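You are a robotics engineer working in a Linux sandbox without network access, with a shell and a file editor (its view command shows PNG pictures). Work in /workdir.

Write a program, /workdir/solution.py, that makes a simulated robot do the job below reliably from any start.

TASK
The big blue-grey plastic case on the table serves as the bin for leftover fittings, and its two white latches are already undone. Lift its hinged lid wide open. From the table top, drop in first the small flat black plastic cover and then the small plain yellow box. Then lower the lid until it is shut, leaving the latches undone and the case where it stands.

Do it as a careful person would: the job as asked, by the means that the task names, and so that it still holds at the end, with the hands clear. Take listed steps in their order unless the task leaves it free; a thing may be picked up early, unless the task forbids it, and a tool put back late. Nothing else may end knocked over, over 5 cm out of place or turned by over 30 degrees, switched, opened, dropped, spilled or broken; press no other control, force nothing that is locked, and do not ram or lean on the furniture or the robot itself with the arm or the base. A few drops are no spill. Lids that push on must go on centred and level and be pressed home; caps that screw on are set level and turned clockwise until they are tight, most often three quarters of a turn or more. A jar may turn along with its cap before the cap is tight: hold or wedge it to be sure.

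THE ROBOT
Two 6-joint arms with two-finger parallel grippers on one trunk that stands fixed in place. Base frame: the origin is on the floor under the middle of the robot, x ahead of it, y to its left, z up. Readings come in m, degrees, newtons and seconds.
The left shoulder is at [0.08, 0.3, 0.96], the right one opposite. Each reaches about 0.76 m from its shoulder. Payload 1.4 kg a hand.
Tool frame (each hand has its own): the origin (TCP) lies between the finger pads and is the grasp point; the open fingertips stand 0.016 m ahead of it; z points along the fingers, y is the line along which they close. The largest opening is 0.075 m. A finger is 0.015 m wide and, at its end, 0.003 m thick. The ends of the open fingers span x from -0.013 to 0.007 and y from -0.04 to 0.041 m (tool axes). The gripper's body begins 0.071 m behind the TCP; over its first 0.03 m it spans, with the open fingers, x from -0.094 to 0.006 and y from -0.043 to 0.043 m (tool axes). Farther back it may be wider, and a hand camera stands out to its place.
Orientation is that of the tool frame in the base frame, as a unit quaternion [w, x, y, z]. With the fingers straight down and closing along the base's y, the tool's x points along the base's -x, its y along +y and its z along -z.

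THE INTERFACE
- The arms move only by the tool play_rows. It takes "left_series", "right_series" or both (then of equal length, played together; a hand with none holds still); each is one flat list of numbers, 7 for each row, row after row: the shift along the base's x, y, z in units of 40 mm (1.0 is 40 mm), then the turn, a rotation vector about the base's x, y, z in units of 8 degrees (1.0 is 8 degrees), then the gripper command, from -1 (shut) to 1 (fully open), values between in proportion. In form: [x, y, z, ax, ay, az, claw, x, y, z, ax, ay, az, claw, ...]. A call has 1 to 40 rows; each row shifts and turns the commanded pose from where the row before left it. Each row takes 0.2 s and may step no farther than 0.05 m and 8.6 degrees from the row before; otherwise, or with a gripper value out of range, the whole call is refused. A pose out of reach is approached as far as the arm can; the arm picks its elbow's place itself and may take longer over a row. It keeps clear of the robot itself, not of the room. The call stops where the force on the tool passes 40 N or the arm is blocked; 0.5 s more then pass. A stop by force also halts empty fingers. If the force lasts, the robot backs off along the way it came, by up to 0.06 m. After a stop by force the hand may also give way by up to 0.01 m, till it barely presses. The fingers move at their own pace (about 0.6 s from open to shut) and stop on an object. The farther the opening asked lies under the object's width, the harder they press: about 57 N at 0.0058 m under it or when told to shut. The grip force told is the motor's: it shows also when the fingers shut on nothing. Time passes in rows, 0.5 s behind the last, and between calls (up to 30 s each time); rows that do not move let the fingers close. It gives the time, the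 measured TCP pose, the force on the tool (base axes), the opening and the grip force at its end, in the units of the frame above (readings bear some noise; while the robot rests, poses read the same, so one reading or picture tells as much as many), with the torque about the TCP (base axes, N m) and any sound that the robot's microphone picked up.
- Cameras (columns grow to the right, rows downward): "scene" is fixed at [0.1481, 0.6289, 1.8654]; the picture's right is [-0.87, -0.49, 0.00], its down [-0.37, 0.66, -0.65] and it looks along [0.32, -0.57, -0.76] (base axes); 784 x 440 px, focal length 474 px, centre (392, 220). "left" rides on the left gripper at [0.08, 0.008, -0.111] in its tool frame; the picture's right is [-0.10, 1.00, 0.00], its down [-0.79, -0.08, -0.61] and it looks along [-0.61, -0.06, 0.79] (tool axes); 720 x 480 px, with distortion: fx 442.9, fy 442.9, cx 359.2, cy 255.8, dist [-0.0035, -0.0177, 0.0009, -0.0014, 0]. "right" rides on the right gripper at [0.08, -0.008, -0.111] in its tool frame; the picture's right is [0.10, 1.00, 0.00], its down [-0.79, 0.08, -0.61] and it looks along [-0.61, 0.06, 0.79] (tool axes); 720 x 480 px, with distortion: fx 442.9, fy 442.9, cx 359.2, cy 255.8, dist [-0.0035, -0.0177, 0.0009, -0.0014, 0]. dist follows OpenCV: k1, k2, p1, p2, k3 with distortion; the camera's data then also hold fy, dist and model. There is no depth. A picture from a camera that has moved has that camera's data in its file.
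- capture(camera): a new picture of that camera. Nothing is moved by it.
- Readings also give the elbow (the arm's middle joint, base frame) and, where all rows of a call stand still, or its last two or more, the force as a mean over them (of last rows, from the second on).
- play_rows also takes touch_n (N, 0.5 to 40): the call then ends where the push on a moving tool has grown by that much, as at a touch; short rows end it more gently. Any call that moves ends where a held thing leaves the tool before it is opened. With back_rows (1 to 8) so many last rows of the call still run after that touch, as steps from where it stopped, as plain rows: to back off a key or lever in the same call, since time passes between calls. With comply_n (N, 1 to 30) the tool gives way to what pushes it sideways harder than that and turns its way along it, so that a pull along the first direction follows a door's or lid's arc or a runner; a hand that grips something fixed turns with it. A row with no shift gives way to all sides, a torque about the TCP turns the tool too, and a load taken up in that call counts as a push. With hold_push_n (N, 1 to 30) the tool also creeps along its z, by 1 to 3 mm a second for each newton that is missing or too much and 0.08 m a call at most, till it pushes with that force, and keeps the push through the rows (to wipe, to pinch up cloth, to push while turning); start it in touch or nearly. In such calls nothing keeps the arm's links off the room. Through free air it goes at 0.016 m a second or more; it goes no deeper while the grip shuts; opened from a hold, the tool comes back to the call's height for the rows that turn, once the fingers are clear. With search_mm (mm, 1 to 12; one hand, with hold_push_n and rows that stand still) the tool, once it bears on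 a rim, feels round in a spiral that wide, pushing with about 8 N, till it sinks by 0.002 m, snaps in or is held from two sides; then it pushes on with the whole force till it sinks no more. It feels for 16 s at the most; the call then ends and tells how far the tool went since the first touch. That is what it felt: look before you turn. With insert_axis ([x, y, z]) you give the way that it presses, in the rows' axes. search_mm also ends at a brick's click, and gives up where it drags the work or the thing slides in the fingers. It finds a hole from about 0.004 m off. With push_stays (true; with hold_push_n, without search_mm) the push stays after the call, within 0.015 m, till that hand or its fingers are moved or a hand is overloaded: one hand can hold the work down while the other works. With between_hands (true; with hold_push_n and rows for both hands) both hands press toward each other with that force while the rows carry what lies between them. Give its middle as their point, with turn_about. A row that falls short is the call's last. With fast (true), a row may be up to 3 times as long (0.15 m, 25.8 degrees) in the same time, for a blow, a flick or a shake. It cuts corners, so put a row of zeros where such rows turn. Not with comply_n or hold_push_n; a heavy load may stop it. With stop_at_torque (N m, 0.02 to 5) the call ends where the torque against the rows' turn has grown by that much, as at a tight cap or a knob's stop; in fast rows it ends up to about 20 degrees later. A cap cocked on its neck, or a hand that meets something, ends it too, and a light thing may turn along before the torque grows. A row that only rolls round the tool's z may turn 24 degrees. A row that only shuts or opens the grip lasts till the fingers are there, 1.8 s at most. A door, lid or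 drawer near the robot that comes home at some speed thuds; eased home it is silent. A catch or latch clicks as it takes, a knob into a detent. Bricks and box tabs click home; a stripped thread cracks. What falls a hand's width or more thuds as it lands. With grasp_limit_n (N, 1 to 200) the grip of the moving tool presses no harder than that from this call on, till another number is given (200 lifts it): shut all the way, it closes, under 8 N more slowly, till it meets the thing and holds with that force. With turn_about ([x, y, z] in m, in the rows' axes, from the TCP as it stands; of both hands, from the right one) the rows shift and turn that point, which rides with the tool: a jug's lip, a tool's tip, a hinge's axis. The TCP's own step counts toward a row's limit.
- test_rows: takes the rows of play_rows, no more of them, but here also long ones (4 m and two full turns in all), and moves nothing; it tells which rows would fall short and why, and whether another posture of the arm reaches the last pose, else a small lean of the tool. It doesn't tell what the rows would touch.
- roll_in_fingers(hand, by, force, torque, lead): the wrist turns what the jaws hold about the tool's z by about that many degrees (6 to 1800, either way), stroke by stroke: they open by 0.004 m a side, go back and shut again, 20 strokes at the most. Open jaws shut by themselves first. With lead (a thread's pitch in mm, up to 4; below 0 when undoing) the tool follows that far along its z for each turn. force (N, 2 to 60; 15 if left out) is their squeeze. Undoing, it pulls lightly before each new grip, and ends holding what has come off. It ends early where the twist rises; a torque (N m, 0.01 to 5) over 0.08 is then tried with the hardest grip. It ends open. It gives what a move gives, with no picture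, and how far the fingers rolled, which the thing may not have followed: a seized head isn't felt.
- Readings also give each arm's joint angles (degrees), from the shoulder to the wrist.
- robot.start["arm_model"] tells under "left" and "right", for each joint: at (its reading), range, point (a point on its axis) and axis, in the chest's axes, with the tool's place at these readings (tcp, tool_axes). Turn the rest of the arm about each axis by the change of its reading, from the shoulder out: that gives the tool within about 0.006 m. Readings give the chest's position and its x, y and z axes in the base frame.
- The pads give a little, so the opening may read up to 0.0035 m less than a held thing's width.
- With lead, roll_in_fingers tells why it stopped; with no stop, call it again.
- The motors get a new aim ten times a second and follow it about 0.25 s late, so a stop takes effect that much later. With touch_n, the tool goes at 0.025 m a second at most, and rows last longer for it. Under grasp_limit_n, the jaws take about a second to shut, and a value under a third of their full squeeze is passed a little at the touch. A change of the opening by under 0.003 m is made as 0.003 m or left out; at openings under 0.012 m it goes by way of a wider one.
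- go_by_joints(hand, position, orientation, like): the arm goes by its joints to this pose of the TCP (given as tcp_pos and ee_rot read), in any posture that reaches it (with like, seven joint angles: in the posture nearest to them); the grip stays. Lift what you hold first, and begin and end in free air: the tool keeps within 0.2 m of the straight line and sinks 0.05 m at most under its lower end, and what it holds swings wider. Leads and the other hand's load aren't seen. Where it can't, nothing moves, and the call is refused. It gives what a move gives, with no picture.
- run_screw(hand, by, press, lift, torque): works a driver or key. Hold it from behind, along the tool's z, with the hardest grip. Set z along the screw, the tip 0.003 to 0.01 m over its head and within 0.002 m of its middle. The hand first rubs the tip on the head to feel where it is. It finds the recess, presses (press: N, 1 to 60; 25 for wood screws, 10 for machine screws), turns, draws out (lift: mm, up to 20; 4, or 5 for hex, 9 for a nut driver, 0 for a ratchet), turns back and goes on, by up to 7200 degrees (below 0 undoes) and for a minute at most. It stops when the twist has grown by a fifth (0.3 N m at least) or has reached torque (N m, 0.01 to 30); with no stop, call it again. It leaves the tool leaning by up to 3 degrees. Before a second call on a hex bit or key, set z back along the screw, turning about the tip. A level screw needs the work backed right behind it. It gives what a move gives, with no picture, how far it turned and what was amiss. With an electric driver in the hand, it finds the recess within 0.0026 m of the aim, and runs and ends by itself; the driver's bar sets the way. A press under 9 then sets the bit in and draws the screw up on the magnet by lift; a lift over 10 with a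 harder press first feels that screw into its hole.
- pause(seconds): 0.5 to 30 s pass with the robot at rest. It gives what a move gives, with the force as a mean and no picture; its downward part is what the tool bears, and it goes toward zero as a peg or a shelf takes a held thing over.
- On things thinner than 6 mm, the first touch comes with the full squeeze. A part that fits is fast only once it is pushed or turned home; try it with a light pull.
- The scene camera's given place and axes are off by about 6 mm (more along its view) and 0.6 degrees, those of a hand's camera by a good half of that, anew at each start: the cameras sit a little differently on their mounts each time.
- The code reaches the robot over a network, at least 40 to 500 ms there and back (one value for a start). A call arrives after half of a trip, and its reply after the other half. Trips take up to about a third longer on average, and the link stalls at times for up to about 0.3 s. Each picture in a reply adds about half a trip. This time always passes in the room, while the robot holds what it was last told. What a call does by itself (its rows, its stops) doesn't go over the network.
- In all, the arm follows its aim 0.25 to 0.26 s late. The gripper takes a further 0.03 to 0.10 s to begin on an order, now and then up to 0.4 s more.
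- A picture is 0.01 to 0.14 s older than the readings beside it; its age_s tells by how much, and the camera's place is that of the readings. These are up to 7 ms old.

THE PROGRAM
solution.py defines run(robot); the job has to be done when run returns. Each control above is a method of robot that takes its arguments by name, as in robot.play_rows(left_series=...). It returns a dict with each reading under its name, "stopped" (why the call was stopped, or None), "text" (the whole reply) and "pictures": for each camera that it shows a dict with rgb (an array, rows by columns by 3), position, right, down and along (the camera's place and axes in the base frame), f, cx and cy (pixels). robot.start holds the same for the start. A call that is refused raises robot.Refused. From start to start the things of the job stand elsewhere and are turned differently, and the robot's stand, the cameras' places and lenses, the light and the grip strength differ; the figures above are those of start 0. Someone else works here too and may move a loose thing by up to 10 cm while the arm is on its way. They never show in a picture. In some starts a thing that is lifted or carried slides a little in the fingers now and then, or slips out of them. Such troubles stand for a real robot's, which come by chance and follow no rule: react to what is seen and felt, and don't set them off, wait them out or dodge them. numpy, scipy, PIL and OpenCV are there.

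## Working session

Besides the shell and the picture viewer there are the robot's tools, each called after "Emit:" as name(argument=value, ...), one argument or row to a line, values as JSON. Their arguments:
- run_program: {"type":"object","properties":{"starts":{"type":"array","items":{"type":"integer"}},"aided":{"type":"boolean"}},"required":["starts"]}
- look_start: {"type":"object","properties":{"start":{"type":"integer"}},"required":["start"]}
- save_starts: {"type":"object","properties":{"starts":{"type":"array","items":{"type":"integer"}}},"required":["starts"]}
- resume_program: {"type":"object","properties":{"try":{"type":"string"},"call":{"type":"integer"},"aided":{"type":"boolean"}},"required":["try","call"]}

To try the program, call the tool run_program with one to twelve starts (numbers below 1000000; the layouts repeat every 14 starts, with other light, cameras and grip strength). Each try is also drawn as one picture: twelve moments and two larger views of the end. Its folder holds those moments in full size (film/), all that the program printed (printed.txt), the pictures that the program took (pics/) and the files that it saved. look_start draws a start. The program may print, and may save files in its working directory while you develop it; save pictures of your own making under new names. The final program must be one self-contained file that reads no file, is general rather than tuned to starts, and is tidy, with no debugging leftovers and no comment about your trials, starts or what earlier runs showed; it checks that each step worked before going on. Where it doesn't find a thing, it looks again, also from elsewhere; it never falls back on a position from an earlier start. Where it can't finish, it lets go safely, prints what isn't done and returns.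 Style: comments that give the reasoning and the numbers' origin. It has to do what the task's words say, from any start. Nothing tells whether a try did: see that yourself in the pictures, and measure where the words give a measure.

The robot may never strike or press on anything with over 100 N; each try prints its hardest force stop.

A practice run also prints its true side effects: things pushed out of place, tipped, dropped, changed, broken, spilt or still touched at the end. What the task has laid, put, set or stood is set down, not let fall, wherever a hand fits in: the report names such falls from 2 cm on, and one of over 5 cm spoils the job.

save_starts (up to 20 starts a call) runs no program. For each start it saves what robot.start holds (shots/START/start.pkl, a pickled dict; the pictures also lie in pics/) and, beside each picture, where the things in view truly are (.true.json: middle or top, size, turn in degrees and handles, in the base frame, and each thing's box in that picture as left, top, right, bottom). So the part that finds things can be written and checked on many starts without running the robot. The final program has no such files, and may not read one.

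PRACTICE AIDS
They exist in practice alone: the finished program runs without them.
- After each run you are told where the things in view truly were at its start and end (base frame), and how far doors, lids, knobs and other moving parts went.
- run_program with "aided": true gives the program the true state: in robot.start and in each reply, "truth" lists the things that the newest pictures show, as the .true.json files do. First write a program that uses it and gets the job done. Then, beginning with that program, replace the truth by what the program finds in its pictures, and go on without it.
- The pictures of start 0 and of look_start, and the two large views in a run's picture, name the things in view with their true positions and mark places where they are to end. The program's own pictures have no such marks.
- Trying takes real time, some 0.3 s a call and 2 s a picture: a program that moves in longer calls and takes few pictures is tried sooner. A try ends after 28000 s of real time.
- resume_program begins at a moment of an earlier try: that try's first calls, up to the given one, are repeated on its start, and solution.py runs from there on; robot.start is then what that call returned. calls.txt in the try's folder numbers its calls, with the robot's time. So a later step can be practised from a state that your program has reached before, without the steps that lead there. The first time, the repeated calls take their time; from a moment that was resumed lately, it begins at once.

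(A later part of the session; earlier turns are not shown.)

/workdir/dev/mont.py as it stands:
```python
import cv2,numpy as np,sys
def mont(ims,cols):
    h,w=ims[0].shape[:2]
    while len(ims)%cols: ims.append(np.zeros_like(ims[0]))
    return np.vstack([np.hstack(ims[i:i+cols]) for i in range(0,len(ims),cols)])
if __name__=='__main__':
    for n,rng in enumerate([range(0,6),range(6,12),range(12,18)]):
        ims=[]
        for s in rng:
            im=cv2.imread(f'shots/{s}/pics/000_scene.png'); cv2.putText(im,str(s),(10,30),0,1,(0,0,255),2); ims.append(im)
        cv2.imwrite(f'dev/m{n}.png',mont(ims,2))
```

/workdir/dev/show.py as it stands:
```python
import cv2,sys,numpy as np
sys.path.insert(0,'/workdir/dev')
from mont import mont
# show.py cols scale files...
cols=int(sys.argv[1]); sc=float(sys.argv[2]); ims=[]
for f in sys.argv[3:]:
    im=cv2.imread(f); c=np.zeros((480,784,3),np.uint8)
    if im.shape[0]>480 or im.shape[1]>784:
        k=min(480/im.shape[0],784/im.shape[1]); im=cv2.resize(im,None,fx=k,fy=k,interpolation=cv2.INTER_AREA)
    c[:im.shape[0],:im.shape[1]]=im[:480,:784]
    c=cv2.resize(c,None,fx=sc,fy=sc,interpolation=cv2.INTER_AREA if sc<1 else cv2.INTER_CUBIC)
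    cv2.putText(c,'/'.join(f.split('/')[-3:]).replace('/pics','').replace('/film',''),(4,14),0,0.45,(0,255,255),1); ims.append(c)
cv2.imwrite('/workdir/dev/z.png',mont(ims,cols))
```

```bash
cd /workdir && cat src/b_vision.py src/d_arm.py
```

```text
# ---------------------------------------------------------------- pictures

def colour_maps(rgb):
    """For each colour sought, a map that steps up by about 1 from the table onto such a thing.

    Blue and black are logarithms, so that the brightness of the light drops out; the 12 grey
    levels that are added keep the grain of dark parts small. Yellow pales in bright light, so its
    lack of blue is steadier in grey levels: 30 to 140 of them, against the table's 15 at most.
    Black plastic is some 8 % bluer than a shadow on the table, which can be just as dark."""
    levels = cv2.GaussianBlur(rgb.astype(np.float32), (0, 0), 0.8) + 12
    red, green, blue = levels.transpose(2, 0, 1)
    grey = (blue < 1.2 * red) & (green > np.median(green))  # table, walls and floor show the cast
    if grey.any():
        levels = levels / np.median(levels[grey] / green[grey, None], 0)
    red, green, blue = levels.transpose(2, 0, 1)
    bluish = np.clip(np.log(blue / red), -0.12, 0.3) / 0.25
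    coolness = np.clip(cv2.GaussianBlur(np.log(blue**2 / red / green) / 2, (0, 0), 1.2), -0.07, 0.04)
    dark_grey = np.log(levels.min(2) / levels.max(2) ** 2) / 0.6
    return {"blue": bluish,
            "dark blue": bluish - 0.6 * np.log(red),
            "yellow": np.clip((np.minimum(red, green) - blue - 8) / 70, 0, 1),
            "black": dark_grey + 9 * coolness}


class View:
    """A picture without distortion. `free` marks where the robot does not hide the scene."""

    def __init__(self, picture, name, q):
        self.name, self.q = name, q
        axes = np.array([picture["right"], picture["down"], picture["along"]]).T
        self.pose = self.told = Pose(Rotation.from_matrix(axes).as_matrix(), picture["position"])
        self.focal = np.array([picture["f"], picture.get("fy", picture["f"])])
        self.centre = np.array([picture["cx"], picture["cy"]]) - 0.5  # arrays count pixel centres
        rgb = np.asarray(picture["rgb"])
        if "dist" in picture:
            lens = np.r_[np.c_[np.diag(self.focal), self.centre], [Z]]
            maps = cv2.initUndistortRectifyMap(lens, np.array(picture["dist"], float), None, lens,
                                               rgb.shape[1::-1], cv2.CV_32FC1)
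            rgb = cv2.remap(rgb, *maps, cv2.INTER_LINEAR, borderMode=cv2.BORDER_REPLICATE)
        self.maps = colour_maps(rgb)
        self.free = np.pad(np.ones(np.subtract(rgb.shape[:2], 2), np.float32), 1)

    def project(self, points):
        seen = self.pose.inv()(points)
        return seen[..., :2] / np.maximum(seen[..., 2:], 1e-3) * self.focal + self.centre

    def hide(self, points):
        """Mask the hull of these points, and 6 pixels round it."""
        if self.pose.inv()(points)[:, 2].max() > 0.02:
            hull = cv2.convexHull(np.clip(self.project(points), -5e3, 5e3).astype(np.int32))
            cv2.fillConvexPoly(self.free, hull, 0)
            cv2.polylines(self.free, [hull], True, 0, 12)

    def shows(self, pixels):
        return sample(self.free, pixels) > 0.99


def sample(image, pixels):
    return map_coordinates(image, [pixels[..., 1], pixels[..., 0]], order=1, mode="nearest")


def ray_depths(boxes, eye, targets):
    """For each box, how far along each ray (1 is at its target) the ray enters it."""
    depths = []
    for b in boxes:
        start, way = b.pose.inv()(eye), (targets - eye) @ b.pose.rot + 1e-12
        half = b.half - 0.3 * b.radius  # a sharp box that reaches as far as the rounded edges do
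        ends = np.array([(-half - start) / way, (half - start) / way])
        enter, leave = ends.min(0).max(-1), ends.max(0).min(-1)
        depths.append(np.where((0 < enter) & (enter < leave), enter, np.inf))
    return np.array(depths)


def outline(boxes, eye, spacing):
    """Points on the visible borders of the marked boxes, and the way to the marked side."""
    points, normals, owners = [], [], []
    for index, b in enumerate(boxes):
        seen_from, core = b.pose.inv()(eye), b.half - b.radius
        for along, signs in itertools.product(range(3), itertools.product((-1, 1), repeat=2)):
            across = [(along + 1) % 3, (along + 2) % 3]
            facing = signs * seen_from[across] > b.half[across]
            count = int(2 * core[along] / spacing + 0.5)
            if facing.sum() != 1 or not count:  # a border has just one of its two faces in view
                continue
            edge = np.zeros((count, 3))
            edge[:, along] = np.linspace(-1, 1, 2 * count + 1)[1::2] * core[along]
            edge[:, across] = signs * core[across]
            out = np.cross(edge[0] - seen_from, np.eye(3)[along])
            out *= np.sign(out[across] @ signs) / np.linalg.norm(out)
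            points += list(b.pose(edge + b.radius * out))
            normals += [b.pose.rot @ out] * count
            owners += [index] * count
    points, normals, owners = np.array(points), np.array(normals), np.array(owners)
    # Rays 2 mm to either side tell whether the border is in view, and whether the colour changes.
    marked = np.array([b.marked for b in boxes] + [False])
    background = [np.full(len(points), 1e9)]
    inner, outer = (np.r_[ray_depths(boxes, eye, points + side * normals), background]
                    for side in (-0.002, 0.002))
    keep = (inner.argmin(0) == owners) & (outer.min(0) > 0.9) & (marked[outer.argmin(0)] != marked[owners])
    return points[keep], (normals * np.where(marked[owners], -1, 1)[:, None])[keep]


# The bends of a shut finger's border as its own camera sees it, measured in the tool's axes.
FINGER_OUTLINE = 1e-3 * np.array([(5.5, 18.4, -36.1), (6.1, 7.3, -10.9), (5.3, 3.3, 16.5),
                                  (7.1, -0.4, 11.9), (-4.2, -0.6, 11.9), (-34.1, -0.1, -26.9)])


def finger_outline(opening, eye, spacing):
    points, inward = [], []
    for side in (-1, 1):
        bends = (FINGER_OUTLINE + opening / 2 * Y) * (1, side, 1)
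        for a, b in zip(bends, bends[1:]):
            count = max(3, int(np.linalg.norm(b - a) / spacing))
            normal = np.cross(b - a, a - eye)
            points += list(np.linspace(a, b, count + 2)[1:-1])
            inward += [normal * np.sign(normal @ (bends.mean(0) - a)) / np.linalg.norm(normal)] * count
    return np.array(points), np.array(inward)


def projected_outline(view, shape, pose, spacing):
    """A shape's border in this pose: its own points, their pixels, and the way in from each."""
    points, inward = shape(pose.inv()(view.pose.pos), spacing)
    ahead = (view.pose.inv() @ pose)(points)[:, 2] > 0.03
    points, inward = points[ahead], inward[ahead]
    pixels = view.project(pose(points))
    inward = view.project(pose(points + 1e-3 * inward)) - pixels
    return points, pixels, inward / (np.linalg.norm(inward, axis=1, keepdims=True) + 1e-9)


def find_edges(view, colour, pixels, inward, band):
    """Where the colour rises most within `band` pixels of each point, by how much, and if in view."""
    offsets = np.arange(-band - 2, band + 2.1, 0.5)
    lines = pixels[:, None] + offsets[:, None] * inward[:, None]
    sideways = inward[:, None, ::-1] * (1.5, -1.5)
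    profile = np.mean([sample(view.maps[colour], lines + k * sideways) for k in (-1, 0, 1)], 0)
    free = view.shows(lines)
    free = free[:, 8:] & free[:, :-8]  # the rise is taken over 4 pixels, the width of a soft edge
    rise, offsets = (profile[:, 8:] - profile[:, :-8]) * free, offsets[4:-4]
    peak = offsets[(rise * (1 - 0.3 * (offsets / band) ** 2)).argmax(1)]  # rather the nearer edge
    rise *= abs(offsets - peak[:, None]) <= 2
    strength = rise.max(1)
    crest = np.maximum(rise - 0.7 * strength[:, None], 1e-9)
    return crest @ offsets / crest.sum(1), strength, free[:, len(offsets) // 2]


# `matches` counts the border's points that lie on an edge, `share` is their part of those in view,
# and `weight` is the information (inverse covariance) that the picture gives about the pose.
Fit = namedtuple("Fit", "pose matches share weight")


def refine(view, colour, shape, pose, expected, spread, spacing):
    """Pull the outline onto the picture's edges by Gauss-Newton steps, in a narrowing band."""
    nudges, pull = np.diag([1e-4] * 3 + [1e-2] * 3), np.linalg.inv(spread)
    for band in (12, 9, 7, 5, 3, 3):
        points, pixels, inward = projected_outline(view, shape, pose, spacing)
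        if len(points) < 8:
            return Fit(pose, 0, 0, None)
        miss, strength, seen = find_edges(view, colour, pixels, inward, band)
        slopes = ((view.project(pose.moved(nudges)(points)) - pixels) * inward).sum(2).T / nudges.sum(1)
        step = np.zeros(6)
        for _ in range(4):
            # Rises under 0.08 are grain. A clear edge counts as good to 2.5 pixels, since its
            # neighbours err alike, and one far from the others' fit belongs to something else.
            trust = np.clip((strength - 0.08) / 0.25, 0, 1) / 2.5**2
            trust /= (1 + ((miss - slopes @ step) / (0.4 * band)) ** 2) ** 2
            weight = slopes.T * trust @ slopes
            step = np.linalg.solve(weight + pull, slopes.T @ (trust * miss) + pull @ pose.step_to(expected))
        pose = pose.moved(step)
    matches = int((seen & (strength > 0.15) & (abs(miss - slopes @ step) < 2)).sum())
    return Fit(pose, matches, matches / max(seen.sum(), 1), weight)


def fit_outline(view, colour, shape, expected, spread, spacing, tries=5):
    """The pose near `expected` (covariance `spread`) in which the shape best explains the picture.

    Refining only reaches 12 pixels, so it also begins from the best of many random poses."""
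    points, _, inward = projected_outline(view, shape, expected, 2 * spacing)
    guesses = [expected]
    if len(points):
        steps = np.random.default_rng(0).multivariate_normal(np.zeros(6), 1.5 * spread, 4000)
        pixels = view.project(expected.moved(steps)(points))
        soft = cv2.GaussianBlur(view.maps[colour], (0, 0), 3)
        inside, outside = pixels + 7 * inward, pixels - 7 * inward
        rise = np.minimum(sample(soft, inside) - sample(soft, outside), 1)
        score = (rise * view.shows(inside) * view.shows(outside)).sum(1)
        for _ in range(tries):
            best = score.argmax()
            guesses.append(expected.moved(steps[best]))
            score[np.linalg.norm(pixels - pixels[best], axis=2).mean(1) < 8] = -np.inf
    fits = [refine(view, colour, shape, guess, expected, spread, spacing) for guess in guesses]
    best = max(fits, key=lambda fit: fit.matches)
    return refine(view, colour, shape, best.pose, expected, spread, spacing)


# A grid over all that the arms reach, from well in front of the robot's own black stand on.
GRID = 0.005
GRID_X, GRID_Y = np.meshgrid(np.arange(0.25, 1.0, GRID), np.arange(-0.55, 0.65, GRID))


def from_above(view, colour, height):
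    """A colour map as it would look from straight above if all of it lay at this height."""
    points = shift(GRID_X, GRID_Y, height).pos
    pixels = view.project(points)
    return points, sample(view.maps[colour], pixels), view.shows(pixels)


def spot_case(view):
    """A first guess of the case's pose: the blue patch of its size with the least blue round it."""
    points, blue, free = from_above(view, "blue", TABLE + 0.1)
    blue = np.where(free, np.clip(2 * blue - 1, -1, 1), 0).astype(np.float32)
    cells = shift(*np.meshgrid(*[np.arange(-60, 61) * GRID] * 2), 0).pos
    guesses = []
    for yaw in range(0, 180, 5):
        beyond = (abs(turn(Z, -yaw)(cells)) - case_body()[0].half).max(-1)
        pattern = np.select([beyond <= 0, beyond <= 0.04], [1, -1]).astype(np.float32)
        score = cv2.filter2D(blue, -1, pattern, borderType=cv2.BORDER_CONSTANT)
        middle = points.reshape(-1, 3)[score.argmax()] * (1, 1, 0) + TABLE * Z
        faces_robot = turn(Z, yaw)(Y) @ (middle - BASES["right"]) > 0  # else its tab is out of reach
        guesses.append((score.max(), shift(*middle) @ turn(Z, yaw if faces_robot else yaw - 180)))
    return max(guesses, key=lambda guess: guess[0])[1]


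def contrasts(view, thing, poses, half):
    """For boxes in these poses: how well the thing's colour ends at their borders (1 at best)."""
    middle = view.project(poses.pos)[..., None, :]
    arms = (view.project(poses(np.diag(half))) - view.project(poses(-np.diag(half)))) / 2
    # A small box shows as a hexagon: two sides run along each axis, set off by the other two.
    crossed = arms[..., None, 0] * arms[..., None, :, 1] - arms[..., None, 1] * arms[..., None, :, 0]
    sides = np.sign(crossed) @ arms
    rim = np.concatenate([sign * sides + part * arms for sign in (-1, 1) for part in (-0.6, 0, 0.6)], -2)
    inside, outside = middle + 0.75 * rim, middle + 1.25 * rim
    rise = sample(view.maps[thing.colour], inside) - sample(view.maps[thing.colour], outside)
    rise = np.minimum(rise / thing.contrast, 1) * view.shows(inside) * view.shows(outside)
    length = np.tile(np.linalg.norm(arms, axis=-1), 6)
    return (rise * length).sum(-1) / length.sum(-1)


# A thing in full view scores SURE even if its shadow spoils one long side, a third of its border.
# Half of the border is worth another look.
Sighting = namedtuple("Sighting", "score box")
LIKELY, SURE = 0.55, 0.7


def spot_thing(view, thing, scenery):
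    """The best match for the thing at rest on the table, or None if nothing looks like it."""
    guesses = []
    for half in map(np.array, thing.rests):
        points, shade, free = from_above(view, thing.colour, TABLE + half[2])
        stands_out = shade - cv2.blur(shade, (21, 21)) > thing.contrast / 2  # from the 10 cm round it
        points = points[free & stands_out]
        points = points[(ray_depths(scenery, view.pose.pos, points).min(0) > 1)
                        & (distances(scenery, points) > half[1])
                        & (np.linalg.norm(points - view.pose.pos, axis=1) < 0.45)]
        if not len(points):
            continue
        index, yaw = combinations(range(len(points)), range(0, 180, 15))
        poses = Pose(pos=points[index]) @ turn(Z, yaw)
        score = contrasts(view, thing, poses, half)
        for _ in range(5):  # other turns at one place count too: their outlines can be much alike
            best = score.argmax()
            if score[best] > LIKELY:
                guesses.append(Sighting(score[best], Box(poses[best], half, thing.radius, True)))
            nearby = np.linalg.norm(poses.pos - poses.pos[best], axis=1) < 0.04
            score[nearby & (turned_apart(yaw, yaw[best]) <= 30)] = 0
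    guesses.sort(key=lambda guess: -guess.score)
    sightings = [examine(view, thing, guess.box, 0.006) for guess in guesses[:10]]
    return max((seen for seen in sightings if seen.score > LIKELY), key=lambda seen: seen.score, default=None)


def examine(view, thing, guess, doubt):
    """Fit the thing's outline near a guess. The score counts matched edge and contrast alike.

    A shadow or a highlight at its border makes it seem nearer or farther, while the arm's errors
    mostly shift it across the line of sight. So where it seems to be over 5 mm off the table, only
    the part of that along the line of sight is taken back."""
    shape = partial(outline, [guess._replace(pose=Pose())])
    spread = np.diag([doubt, doubt, 0.004, 0.7, 0.7, 12]) ** 2  # height and tilt: the camera's error
    fit = fit_outline(view, thing.colour, shape, guess.pose, spread, 0.003)
    matched = fit.matches / max(len(projected_outline(view, shape, fit.pose, 0.003)[0]), 1)
    sight, afloat = fit.pose.pos - view.pose.pos, fit.pose.pos[2] - guess.half[2] - TABLE
    place = fit.pose.pos + sight * sight[2] / (sight @ sight) * (np.clip(afloat, -0.005, 0.005) - afloat)
    level = Pose(pos=place) @ turn(Z, yaw_of(fit.pose))
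    return Sighting((matched + contrasts(view, thing, fit.pose, guess.half)) / 2, guess._replace(pose=level))


def grounded(b):
    """The box at the height at which it rests on the table."""
    return b._replace(pose=shift(0, 0, TABLE + b.half[2] - b.pose.pos[2]) @ b.pose)


def turned_apart(yaw, other):
    """A box looks the same after half a turn."""
    return abs((yaw - other + 90) % 180 - 90)


def same_place(a, b, within=0.02):
    """Whether two sightings can be of one box at rest; each is good to about 5 mm and 3 degrees."""
    x, y, *_, yaw = a.pose.step_to(b.pose)
    return (a.half == b.half).all() and np.hypot(x, y) < within and turned_apart(yaw, 0) < 12


# ---------------------------------------------------------------- what is where

class Estimate:
    """A Kalman filter over the case's place and the errors of the cameras' mounts and the joints."""

    CASE = slice(0, 3)  # x, y and yaw
    MOUNT = {"scene": slice(3, 9), "left": slice(9, 15), "right": slice(15, 21)}
    JOINTS = {"left": slice(21, 27), "right": slice(27, 33)}

    def __init__(self):
        # The case's doubt is that of spot_case. The mounts' errors are the given ones, and those
        # of the joints add up to the given 2 to 6 degrees at the hand.
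        scene_camera, hand_camera = [0.006] * 3 + [0.6] * 3, [0.0022] * 3 + [0.35] * 3
        joints = [1, 1.5, 1.5, 2.5, 2.5, 2.5]
        self.sigma = np.array([0.025, 0.025, 4] + scene_camera + 2 * hand_camera + 2 * joints)
        self.state, self.spread = np.zeros(len(self.sigma)), np.diag(self.sigma**2)

    def case(self, state=None):
        x, y, yaw = (self.state if state is None else state)[self.CASE]
        return shift(x, y, TABLE) @ turn(Z, yaw)

    def offsets(self, hand):
        """What to add to an arm's readings to get its true joint angles."""
        return self.state[self.JOINTS[hand]]

    def guess_case(self, pose):
        self.state[self.CASE] = *pose.pos[:2], yaw_of(pose)
        self.spread[self.CASE] = self.spread[:, self.CASE] = 0
        self.loosen(self.CASE, self.sigma[self.CASE])

    def loosen(self, part, sigmas):
        self.spread[part, part] += np.diag(sigmas) ** 2

    def loosen_case(self):
        """Working the lid may nudge the case by a few millimetres."""
        self.loosen(self.CASE, [0.003, 0.003, 0.8])

    def camera(self, view, state):
        """Where the camera truly was for this view, going by this state."""
        pose = view.told @ Pose().moved(state[self.MOUNT[view.name]])
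        if view.name in self.JOINTS:
            true = forward(view.name, view.q + state[self.JOINTS[view.name]])
            pose = true @ forward(view.name, view.q).inv() @ pose
        return pose

    def correct(self, view):
        view.pose = self.camera(view, self.state)

    def learn(self, view, colour, shapes, where, spacing, least_share):
        """Fit each shape near the pose where(state), and correct the state by the one that fits best.

        Returns that shape's key, or None if none of them fits."""
        self.correct(view)
        expected = where(self.state)

        def apparent(state):
            return expected.step_to(view.pose @ self.camera(view, state).inv() @ where(state))

        slopes = np.array([apparent(self.state + n) / n.sum() for n in np.diag(self.sigma / 100)]).T
        spread = slopes @ self.spread @ slopes.T + np.diag([0.001] * 3 + [0.15] * 3) ** 2  # model error
        tries = 5 if len(shapes) == 1 else 1
        fits = {key: fit_outline(view, colour, shape, expected, spread, spacing, tries)
                for key, shape in shapes.items()}
        scores = {key: fit.matches * fit.share for key, fit in fits.items()}
        best = median_low(key for key in scores if scores[key] >= 0.96 * max(scores.values()))
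        fit = fits[best]
        if fit.matches < 40 or fit.share < least_share:
            return None
        gain = self.spread @ slopes.T @ np.linalg.inv(spread)
        remaining = np.linalg.inv(np.linalg.inv(spread) + fit.weight)
        self.state += gain @ expected.step_to(fit.pose)
        self.spread -= gain @ (spread - remaining) @ gain.T
        self.correct(view)
        return best

    def see_fingers(self, view, opening):
        """The fingers in a hand's own picture tell how its camera sits; False if they don't fit."""
        def tool(state):
            return forward(view.name, view.q + state[self.JOINTS[view.name]])

        shapes = {opening: partial(finger_outline, opening)}
        return self.learn(view, "black", shapes, tool, 0.003, 0.55) is not None

    def see_case(self, view, lid_angles):
        """The one of these lid angles at which the view shows the case, or None."""
        if view.name in self.JOINTS:
            self.loosen(self.JOINTS[view.name], [0.2] * 6)  # their errors change with the posture
        self.loosen(self.CASE, [0.0005, 0.0005, 0.1])
        spacing = 7 * np.linalg.norm(self.case().pos - view.pose.pos) / view.focal[0]  # 7 pixels
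        shapes = {angle: partial(outline, case_body() + case_lid(angle)) for angle in lid_angles}
        # Seen at a glancing angle the lid mirrors the wall and is only darker than it, not bluer.
        # Shadows are darker too, so darkness is the second choice and has to fit better.
        for colour, least_share in (("blue", 0.55), ("dark blue", 0.7)):
            angle = self.learn(view, colour, shapes, self.case, spacing, least_share)
            if angle is not None:
                return angle
        return None


# ---------------------------------------------------------------- moving

class Stopped(Trouble):
    """A move ended before its last row."""


class Arm:
    """One arm. `told` and `q` are as read, `aim` is the commanded pose and `grip` the opening asked.

    `pace` is in metres a row, and a row takes 0.2 s."""

    def __init__(self, robot, estimate, hand):
        self.robot, self.estimate, self.hand = robot, estimate, hand
        self.read(robot.start)
        self.aim, self.grip = self.told, OPENING

    def read(self, reply):
        w, *xyz = reply[self.hand + "_ee_rot"]
        self.told = Pose(Rotation.from_quat([*xyz, w]).as_matrix(), reply[self.hand + "_tcp_pos"])
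        self.q = inverse(self.hand, self.told)
        self.opening = reply[self.hand + "_width"]

    def angles(self):
        """The true joint angles, as far as they are known."""
        return self.q + self.estimate.offsets(self.hand)

    def pose(self):
        return forward(self.hand, self.angles())

    def play(self, readings, pace=0.045, **options):
        """Send the motors through these joint readings. Rows count in 40 mm and 8 degrees, 40 a call."""
        rows, turn_pace = [], min(8, 400 * pace)
        for q in readings:
            step = self.aim.step_to(forward(self.hand, q))
            self.aim = self.aim.moved(step)
            count = int(max(np.linalg.norm(step[:3]) / pace, np.linalg.norm(step[3:]) / turn_pace)) + 1
            rows += [[*step[:3] / count / 0.04, *step[3:] / count / 8, 2 * self.grip / OPENING - 1]] * count
        for first in range(0, len(rows), 40):
            series = np.ravel(rows[first:first + 40]).tolist()
            reply = self.robot.play_rows(**{self.hand + "_series": series}, **options)
            self.read(reply)
            if reply["stopped"] or "out of reach" in reply["text"]:
                self.aim = self.told  # as the robot has it after a stop
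                raise Stopped(f"the {self.hand} arm was stopped: {reply['stopped'] or 'out of reach'}")

    def set_grip(self, opening, **options):
        self.grip = np.clip(opening, 0, OPENING)
        self.play([inverse(self.hand, self.aim)] * 3, **options)

    def follow(self, path, **options):
        """Move through these true joint angles, using up the limits' margin if need be."""
        if joint_room(np.array(path)).min() < -4:
            raise Trouble(f"the {self.hand} arm cannot reach where it has to")
        self.play(np.array(path) - self.estimate.offsets(self.hand), **options)

    def swing(self, stops, step=5, **options):
        """Move to each of these joint angles in turn, with all joints in step."""
        stops = [self.angles(), *stops]
        self.follow(np.concatenate([between(a, b, step) for a, b in zip(stops, stops[1:])]), **options)

    def slide(self, goal, **options):
        """Move the tool along a straight line."""
        self.follow(inverse(self.hand, straight(self.pose(), goal)), **options)

    def settle(self, goal, tolerance=0.0015, rounds=4):
        """Friction and weight leave each joint short of its aim: ask for what is missing on top."""
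        for _ in range(rounds):
            if np.linalg.norm(self.pose().pos - goal.pos) < tolerance:
                break
            self.play([inverse(self.hand, self.aim) + inverse(self.hand, goal) - self.angles()], pace=0.01)
```

```bash
cd /workdir && python3 dev/show.py 2 1.0 runs/044_start4034/pics/143_right.png runs/044_start4034/pics/147_left.png runs/044_start4034/pics/162_right.png runs/044_start4034/pics/182_right.png
```

```text
(no output)
```

View /workdir/dev/z.png

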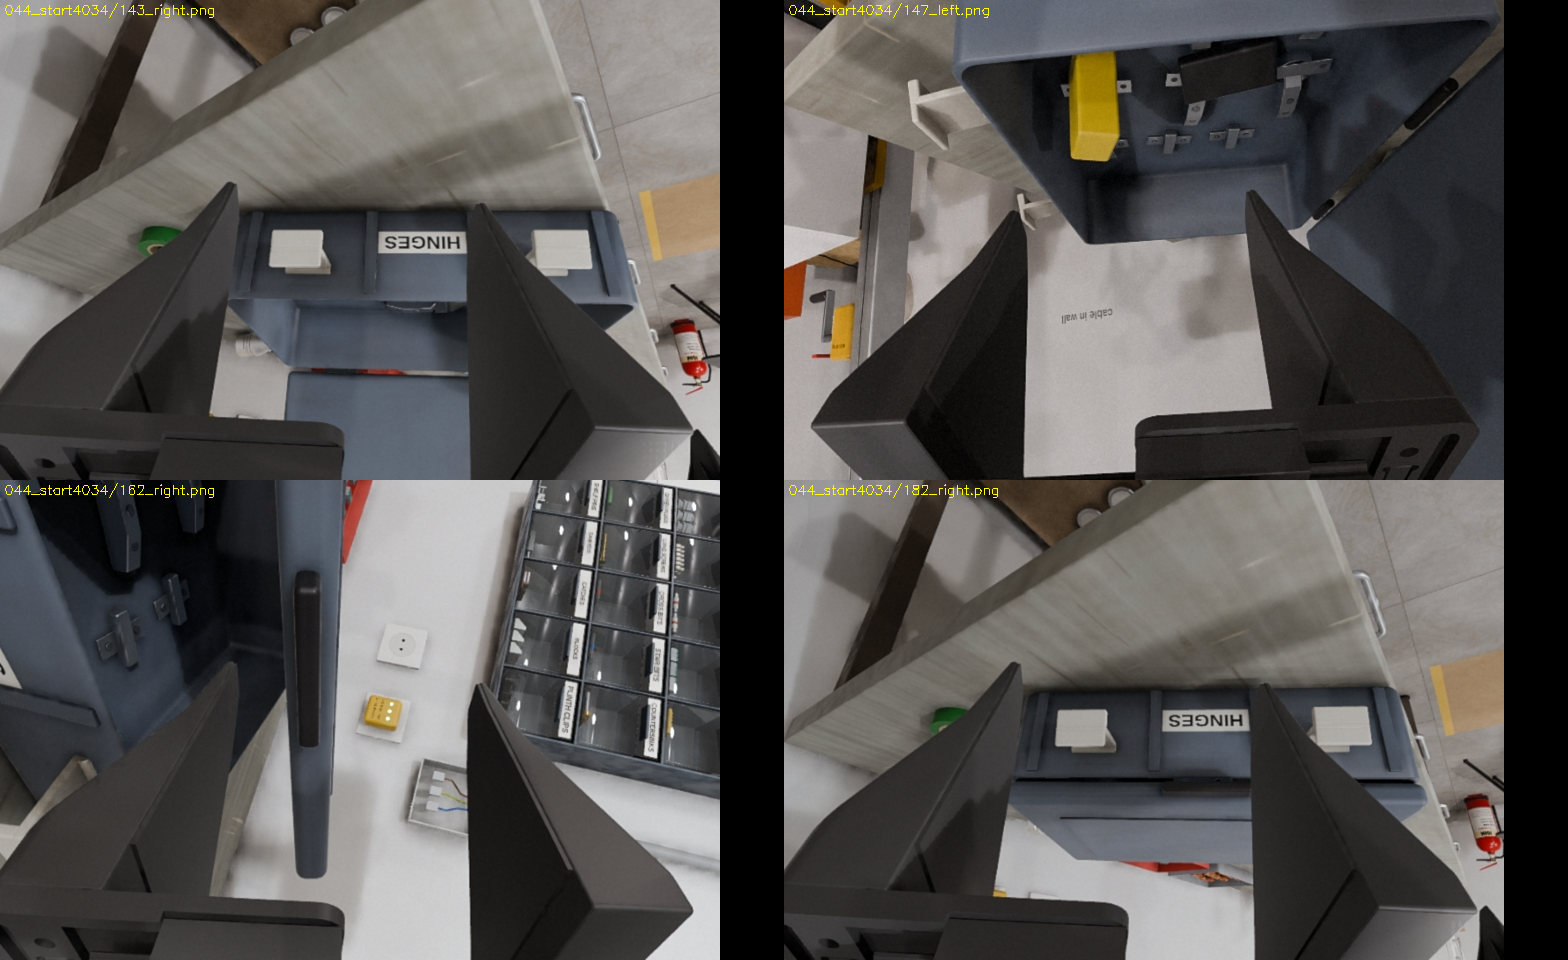

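```bash
cd /workdir && cat dev/t_spot3.py; cat dev/mk.sh; ls dev; ls runs | tail -50 | tr '\n' ' '; nproc
```

```text
import sys; sys.path.insert(0,'/workdir/dev')
from sol_new import *
from t_spot import L
from multiprocessing import Pool
def one(a):
    i,seed=a
    cx,cy,x,y,yaw=L[i]; rng=np.random.default_rng(seed*100+i+7)
    case=shift(cx,cy,TABLE)@turn(Z,-30); sc=placed(case,open_case(96)); wide=placed(case,open_case(96,0.2))
    yb=Box(shift(cx-.16,cy-.17,TABLE+.039)@turn(Z,180),np.array([.021,.015,.039]),.002,True)
    if seed==0: rest,others,inc=Box(shift(x,y,TABLE+.008)@turn(Z,yaw),np.array([.04,.02,.008]),.003,True),[yb],[]
    else:
        inc=[Box(shift(*case((rng.uniform(-.1,.1),rng.uniform(-.08,0),0))[:2],TABLE+CONTENTS),np.array([.035,.035,.02]))]; others=[]
        if seed==1: rest=yb
        else:
            thing=COVER if seed==2 else YELLOW_BOX
            if seed==2: others,inc=[yb],[]
            half=np.array(thing.rests[0 if seed==2 else rng.integers(3)])
            while True:
                rest=Box(shift(cx+rng.uniform(-.19,-.04),cy+rng.uniform(-.29,-.15),TABLE+half[2])@turn(Z,rng.uniform(0,180)),half,.002,True)
                if distances(placed(case,case_body())+others,surface(rest)).min()>0.004: break
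    gs=[g for h in BASES for g in grasps(h,rest,sc+others)]; row=[]
    for obs,w in ((wide,1),):
        ps=[(g,spot_in_case(g,case,obs+inc)) for g in gs]; ps=[p for p in ps if p[1].cost<1]
        if not ps: row.append((np.nan,)*6); continue
        g,s=min(ps,key=lambda p:w*p[0].cost+p[1].cost)
        pts=np.vstack([hand_points(g.width+RELEASE),surface(g.held)])
        tool=forward(g.hand,s.way[0]); low=tool(surface(g.held))[:,2].min()-TABLE-CONTENTS
        row.append((len(ps),g.cost*1e3,s.cost*1e3,low*1e3,clearance(g.hand,s.way,pts,sc).min()*1e3,clearance(g.hand,s.way,pts,[yb]).min()*1e3 if others else np.nan))
    return np.array(row)
if __name__=='__main__':
    np.set_printoptions(precision=0,suppress=True,linewidth=170)
    jobs=[(i,0) for i in range(14)]+[(i,1) for i in (0,1,2,3,4,7)]+[(i,2) for i in range(14)]+[(i,s) for s in (3,4) for i in range(14)]
    with Pool() as p: R=np.array(p.map(one,jobs,1))
    for j,r in list(zip(jobs,R))[:20]: print(j,r[0])
    S=np.array([min(s,3) for _,s in jobs])
    for s in range(4):
        for v in (0,): r=R[S==s,v]; print('set',s,'new' if v else 'old','mean',np.nanmean(r[:,:5],0),'max',np.nanmax(r[:,:4],0),'min clear',np.nanmin(r[:,4]).round(),np.sort(r[:,5])[:2],'none',np.isnan(r[:,0]).sum(),'of',len(r))
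# mk.sh: development build;  mk.sh final: the clean program
cd /workdir
S="src/a_geom.py src/b_vision.py src/c_plan.py src/d_arm.py src/e_job.py"
if [ "$1" = final ]; then cat $S > solution.py; else cat $S dev/devhooks.py > solution.py; fi
python3 -c "import ast;ast.parse(open('solution.py').read())"
arm.pkl
arm1.py
arm2.py
ba.py
ba2.py
blk2.pkl
blk3.pkl
cmap.py
cov.pkl
data.py
devhooks.py
dim.pkl
dim2.pkl
ds.pkl
ds.py
err.py
feas.py
fit1.pkl
fit1.py
fit2.py
force.json
infos.pkl
kin.py
lg.sh
lib.py
mk.sh
mkds.py
mont.py
pnp1.py
reg2_new.pkl
reg2_old.pkl
reg3_new.pkl
reg3_old.pkl
reg_new.pkl
reg_old.pkl
show.py
sol_new.py
sol_ref.py
t1.py
t2.py
t3.py
t_blk.py
t_blk2.py
t_blk3.py
t_case.py
t_cov.py
t_cov2.py
t_cov3.py
t_cov4.py
t_depth.py
t_disp.py
t_graze.py
t_lookout.py
t_lookout2.py
t_over.py
t_plan.py
t_plan2.py
t_plan3.py
t_plan4.py
t_plan5.py
t_plan6.py
t_pre.py
t_reg.py
t_reg2.py
t_reg3.py
t_reg_pic.py
t_reg_show.py
t_route.py
t_show.py
t_spot.py
t_spot2.py
t_spot3.py
t_things.py
t_yel.py
t_yel2.py
t_yel3.py
t_yel4.py
t_yel5.py
tab.py
tips.py
tips2.py
tips3.py
util.py
vis.py
x_cal.py
z.png
zoom.py
030_start3009 030_start3010 030_start3011 030_start3012 030_start3013 031_start4000 031_start4001 031_start4002 031_start4003 031_start4004 031_start4005 031_start4006 032_start4006 033_start4006 034_start4006 035_start4001 035_start4006 036_start4006 037_start4007 037_start4008 037_start4009 037_start4010 037_start4011 037_start4012 037_start4013 038_start4014 038_start4015 038_start4016 038_start4017 038_start4018 038_start4019 038_start4020 039_start4011 040_start4011 041_start4011 042_start4011 043_start4021 043_start4022 043_start4023 043_start4024 043_start4025 043_start4026 043_start4027 044_start4028 044_start4029 044_start4030 044_start4031 044_start4032 044_start4033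 044_start4034 2
```

```bash
cd /workdir && cat > dev/landed.py <<'E'
# contact sheet: the left hand's last view into the open case in each run
import sys,glob,os,cv2,numpy as np
def pic(run):
    ls=sorted(glob.glob(run+'/pics/*_left.png'))
    return ls[-1] if len(ls)>3 else None
ims=[]
for run in sys.argv[1:]:
    p=pic(run)
    if not p: continue
    im=cv2.imread(p)[0:270,120:720]
    im=cv2.resize(im,None,fx=.65,fy=.65,interpolation=cv2.INTER_AREA)
    cv2.putText(im,os.path.basename(run)[9:],(3,170),0,.5,(0,0,255),2); ims.append(im)
while len(ims)%4: ims.append(0*ims[0])
cv2.imwrite('dev/z.png',np.vstack([np.hstack(ims[i:i+4]) for i in range(0,len(ims),4)]))
E
python3 dev/landed.py runs/038_* runs/043_* runs/044_* runs/037_*; sed -n 1,12p dev/t_spot.py; cat dev/devhooks.py
```

```text
import sys; sys.path.insert(0,'/workdir/dev')
from sol_ref import *
from multiprocessing import Pool
L=[(.57,.21,.481,-.072,144),(.57,.16,.396,-.117,13),(.57,.16,.432,-.131,-17),(.57,.11,.407,-.181,-144),(.57,.11,.384,-.188,175),
(.57,.16,.373,-.121,72),(.57,.16,.396,-.116,12),(.62,.16,.471,-.137,161),(.57,.11,.404,-.172,-165),(.57,.11,.50,-.17,-30),
(.57,.16,.488,-.119,-14),(.57,.16,.473,-.118,116),(.57,.16,.453,-.125,15),(.57,.16,.496,-.117,-162)]
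def ring(w,h):
    return [box((s*0.195,s*(0.195+w)),(-0.145-w,0.145+w),(0,h)) for s in (-1,1)]+[box((-0.195,0.195),(s*0.145,s*(0.145+w)),(0,h)) for s in (-1,1)]
def one(a):
    i,seed=a
    cx,cy,x,y,yaw=L[i]; rng=np.random.default_rng(seed*100+i)
    if seed: x+=rng.normal(0,.02); y+=rng.normal(0,.01); yaw+=rng.uniform(-60,60)


# ======== development wrappers
import pickle, os, json, traceback
np.set_printoptions(precision=1,suppress=True,linewidth=170)
SHOTS=[]; TRUTH={}; LAST={}
FORCE=json.load(open('/workdir/dev/force.json'))
_log=open('log.txt','w')
def note(*a): print(*a,file=_log,flush=True)
def mm(d): return np.r_[d[:3]*1e3,d[3:]]
def lidnow(): return TRUTH.get('hinge case lid',{}).get('now')
class Spy:
    def __init__(s,r): s._r=r; s.calls=0
    def __getattr__(s,n):
        f=getattr(s._r,n)
        if n not in('capture','play_rows','pause'): return f
        def g(**k):
            rep=f(**k); LAST['reply']=rep; s.calls+=1
            for t in rep.get('truth') or []: TRUTH[t['name']]=t
            if n=='play_rows':
                LAST['force']=np.array(rep[('left' if 'left_series' in k else 'right')+'_wrist_force'])
                if rep['stopped'] or 'out of reach' in rep['text']: note('STOP',s.calls,rep['stopped'],'|',[l for l in rep['text'].split('\n') if 'reach' in l or 'stopped' in l])
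            return rep
        return g
def wrap(owner,name):
    def deco(f):
        old=getattr(owner,name) if owner else globals()[name]
        def new(*a,**k): return f(old,*a,**k)
        setattr(owner,name,new) if owner else globals().__setitem__(name,new)
    return deco
_cm=colour_maps
def colour_maps(rgb): LAST['rgb']=rgb; return _cm(rgb)
def paint(view,boxes,col):
    im=view.canvas; pts,px,_=projected_outline(view,partial(outline,boxes),Pose(),0.004)
    for uv in px[view.shows(px)]: cv2.circle(im,(int(round(uv[0])),int(round(uv[1]))),1,col,-1)
    cv2.imwrite(f'v{view.number:02d}.jpg',im)
@wrap(Job,'picture')
def _(old,job,name):
    view=old(job,name); pic=dict(LAST['reply']['pictures'][name]); pic['rgb']=cv2.imencode('.png',np.asarray(pic['rgb']))[1]
    SHOTS.append(dict(pic=pic,name=name,q=view.q,state=job.estimate.state.copy(),spread=job.estimate.spread.copy(),lid=job.lid,
        arms={h:(a.q,a.opening) for h,a in job.arms.items()},truth=dict(TRUTH),call=job.robot.calls))
    im=LAST['rgb'][...,::-1].copy(); im[view.free==0]=im[view.free==0]//4*3+np.array([0,0,20],np.uint8)
    view.canvas,view.number=im,len(SHOTS); cv2.imwrite(f'v{view.number:02d}.jpg',im); LAST['job']=job
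    return view
@wrap(None,'fit_outline')
def _(old,view,colour,*a,**k):
    f=old(view,colour,*a,**k); LAST.setdefault('fits',[]).append((colour,f.matches,round(float(f.share),2))); return f
@wrap(Job,'sees_case')
def _(old,job,view,lid_angles=None):
    LAST['fits']=[]
    if FORCE.get('blind')==view.name and len(SHOTS)<3 or FORCE.get('blind2') and len(SHOTS)<3: ok=False
    else: ok=old(job,view,lid_angles)
    b=max(LAST['fits'],key=lambda f:f[1]*f[2],default=('',0,0))
    note('LOOK',view.number,view.name,'seen',round(float(job.lid),1) if ok else None,'true',lidnow(),b[2],b[0],b[1])
    paint(view,placed(job.case(),case_body()+case_lid(job.lid or 0)),(0,255,0) if ok else (0,0,255)); return ok
def _true(thing):
    t=TRUTH.get({'black':'stay cover','yellow':'bit box'}[thing.colour]); c=TRUTH.get('hinge case')
    if t and c: return (shift(*c['centre'][:2],TABLE)@turn(Z,c['yaw'])).inv()@shift(*t['centre'])@turn(Z,t['yaw']),t
    return None,None
def thing_error(thing,seen):
    b=seen.box; p,t=_true(thing); r=LAST['job'].case().inv()@b.pose
    return (round(float(seen.score),2),round(b.half[2]*2e3),str(np.round(r.pos*1e3).astype(int)),round(yaw_of(r)))+(() if p is None else ('err',str(np.round((r.pos-p.pos)*1e3).astype(int)),round((yaw_of(r)-yaw_of(p)+90)%180-90),t['tilt']))
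def true_in_case(thing):
    p,t=_true(thing); return p and (str(np.round(p.pos*1e3).astype(int)),round(yaw_of(p)),t['tilt'],t['foot_top_z'])
@wrap(None,'spot_thing')
def _(old,view,thing,scenery):
    LAST['spotting']=True; seen=old(view,thing,scenery); LAST['spotting']=False
    note('FIND',thing.colour,seen and thing_error(thing,seen))
    if seen: paint(view,[seen.box],(255,0,255))
    return seen
@wrap(None,'examine')
def _(old,view,thing,guess,doubt):
    seen=old(view,thing,guess,doubt)
    if not LAST.get('spotting'): note('PRE',view.number,mm(guess.pose.step_to(seen.box.pose))[[0,1,2,5]],thing_error(thing,seen)); paint(view,[seen.box],(255,0,255))
    return seen
@wrap(Job,'lead')
def _(old,job,arm,hold,start,end,pace):
    LAST['leads']=LAST.get('leads',0)+1
    LAST.setdefault('key',str(round(TRUTH['stay cover']['centre'][0]*1e3)) if 'stay cover' in TRUTH else '')
    phase='shut' if len(job.in_case)==2 else 'open'; LAST[phase]=LAST.get(phase,0)+1
    if [phase,LAST[phase]] in FORCE.get('fail_lead',{}).get(LAST['key'],[]):
        old(job,arm,hold,start,(start+end)/2,pace); note('INJECTED in lead',hold.__name__,start,end); arm.aim=arm.aim; raise Stopped('injected')
    old(job,arm,hold,start,end,pace); note('lead',LAST['leads'],arm.hand,hold.__name__,round(start,1),round(end,1),mm((job.case()@hold(end)).step_to(arm.pose())),LAST['force'])
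@wrap(Job,'choose_grasp')
def _(old,job,thing):
    g,sp=old(job,thing); note('PLAN',g and (g.hand,round(g.cost*1e3),round(sp.cost*1e3),round(g.width*1e3))); return g,sp
@wrap(Job,'grips_something')
def _(old,job,arm):
    r=old(job,arm); note('grip',round(arm.opening*1e3,1),end='') if 0 else note('GRIP',round(arm.opening*1e3,1)); return r
@wrap(Job,'go')
def _(old,job,arm,goal,load=(),**k):
    old(job,arm,goal,load,**k)
    if len(load) and FORCE.get('fail_carry') and not LAST.get('failed_carry'): LAST['failed_carry']=True; note('INJECTED in carry'); raise Stopped('injected')
@wrap(Job,'carry')
def _(old,job,thing,grasp,spot):
    r=old(job,thing,grasp,spot); note('CARRY',r[0],np.round(job.case().inv()(r[1])*1e3)); return r
@wrap(Job,'reach')
def _(old,job,thing,grasp):
    r=old(job,thing,grasp)
    if job.replan: note('REPLAN')
    elif r is not None: note('AT',grasp.hand,'elbow',round(grasp.way[0,2]),round(job.arms[grasp.hand].q[2]),LAST['force'])
    return r
@wrap(None,'tightness')
def _(old,hand,ways,points,obstacles):
    c=old(hand,ways,points,obstacles)
    if FORCE.get('no_elbow'): c=c-0.001*np.maximum(36-ways[...,2].min(-1),0)+0.002*np.maximum(ways[...,2].min(-1)-25,0)*(hand=='left')*(ways.shape[1]==7)*0.1
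    return c
@wrap(Job,'pull_clear')
def _(old,job,thing):
    r=old(job,thing); note('PULL',r); return r
@wrap(Job,'let_go')
def _(old,job):
    note('LET GO',traceback.format_exc().split('\n')[-4:]); old(job)
@wrap(Job,'shut_lid')
def _(old,job):
    old(job)
    if FORCE.get('press'): job.press_lid(); job.measure_lid()
@wrap(Job,'open_lid')
def _(old,job):
    if FORCE.get('only_find'): raise SystemExit
    old(job)
@wrap(Arm,'settle')
def _(old,arm,goal,tolerance=0.0015,rounds=4):
    if rounds!=2: return old(arm,goal,tolerance,rounds)
    p0=arm.pose().pos
    for k in range(2):
        old(arm,goal,tolerance,1); note('DRAG',arm.hand,'asked',(goal.pos-p0)*1e3,'went',(arm.pose().pos-p0)*1e3,'aim-told',(arm.aim.pos-arm.told.pos)*1e3,LAST['force'])
_run=run
def run(robot):
    try: _run(Spy(robot))
    except SystemExit: pass
    finally: pickle.dump(dict(shots=SHOTS),open('log.pkl','wb'))
```

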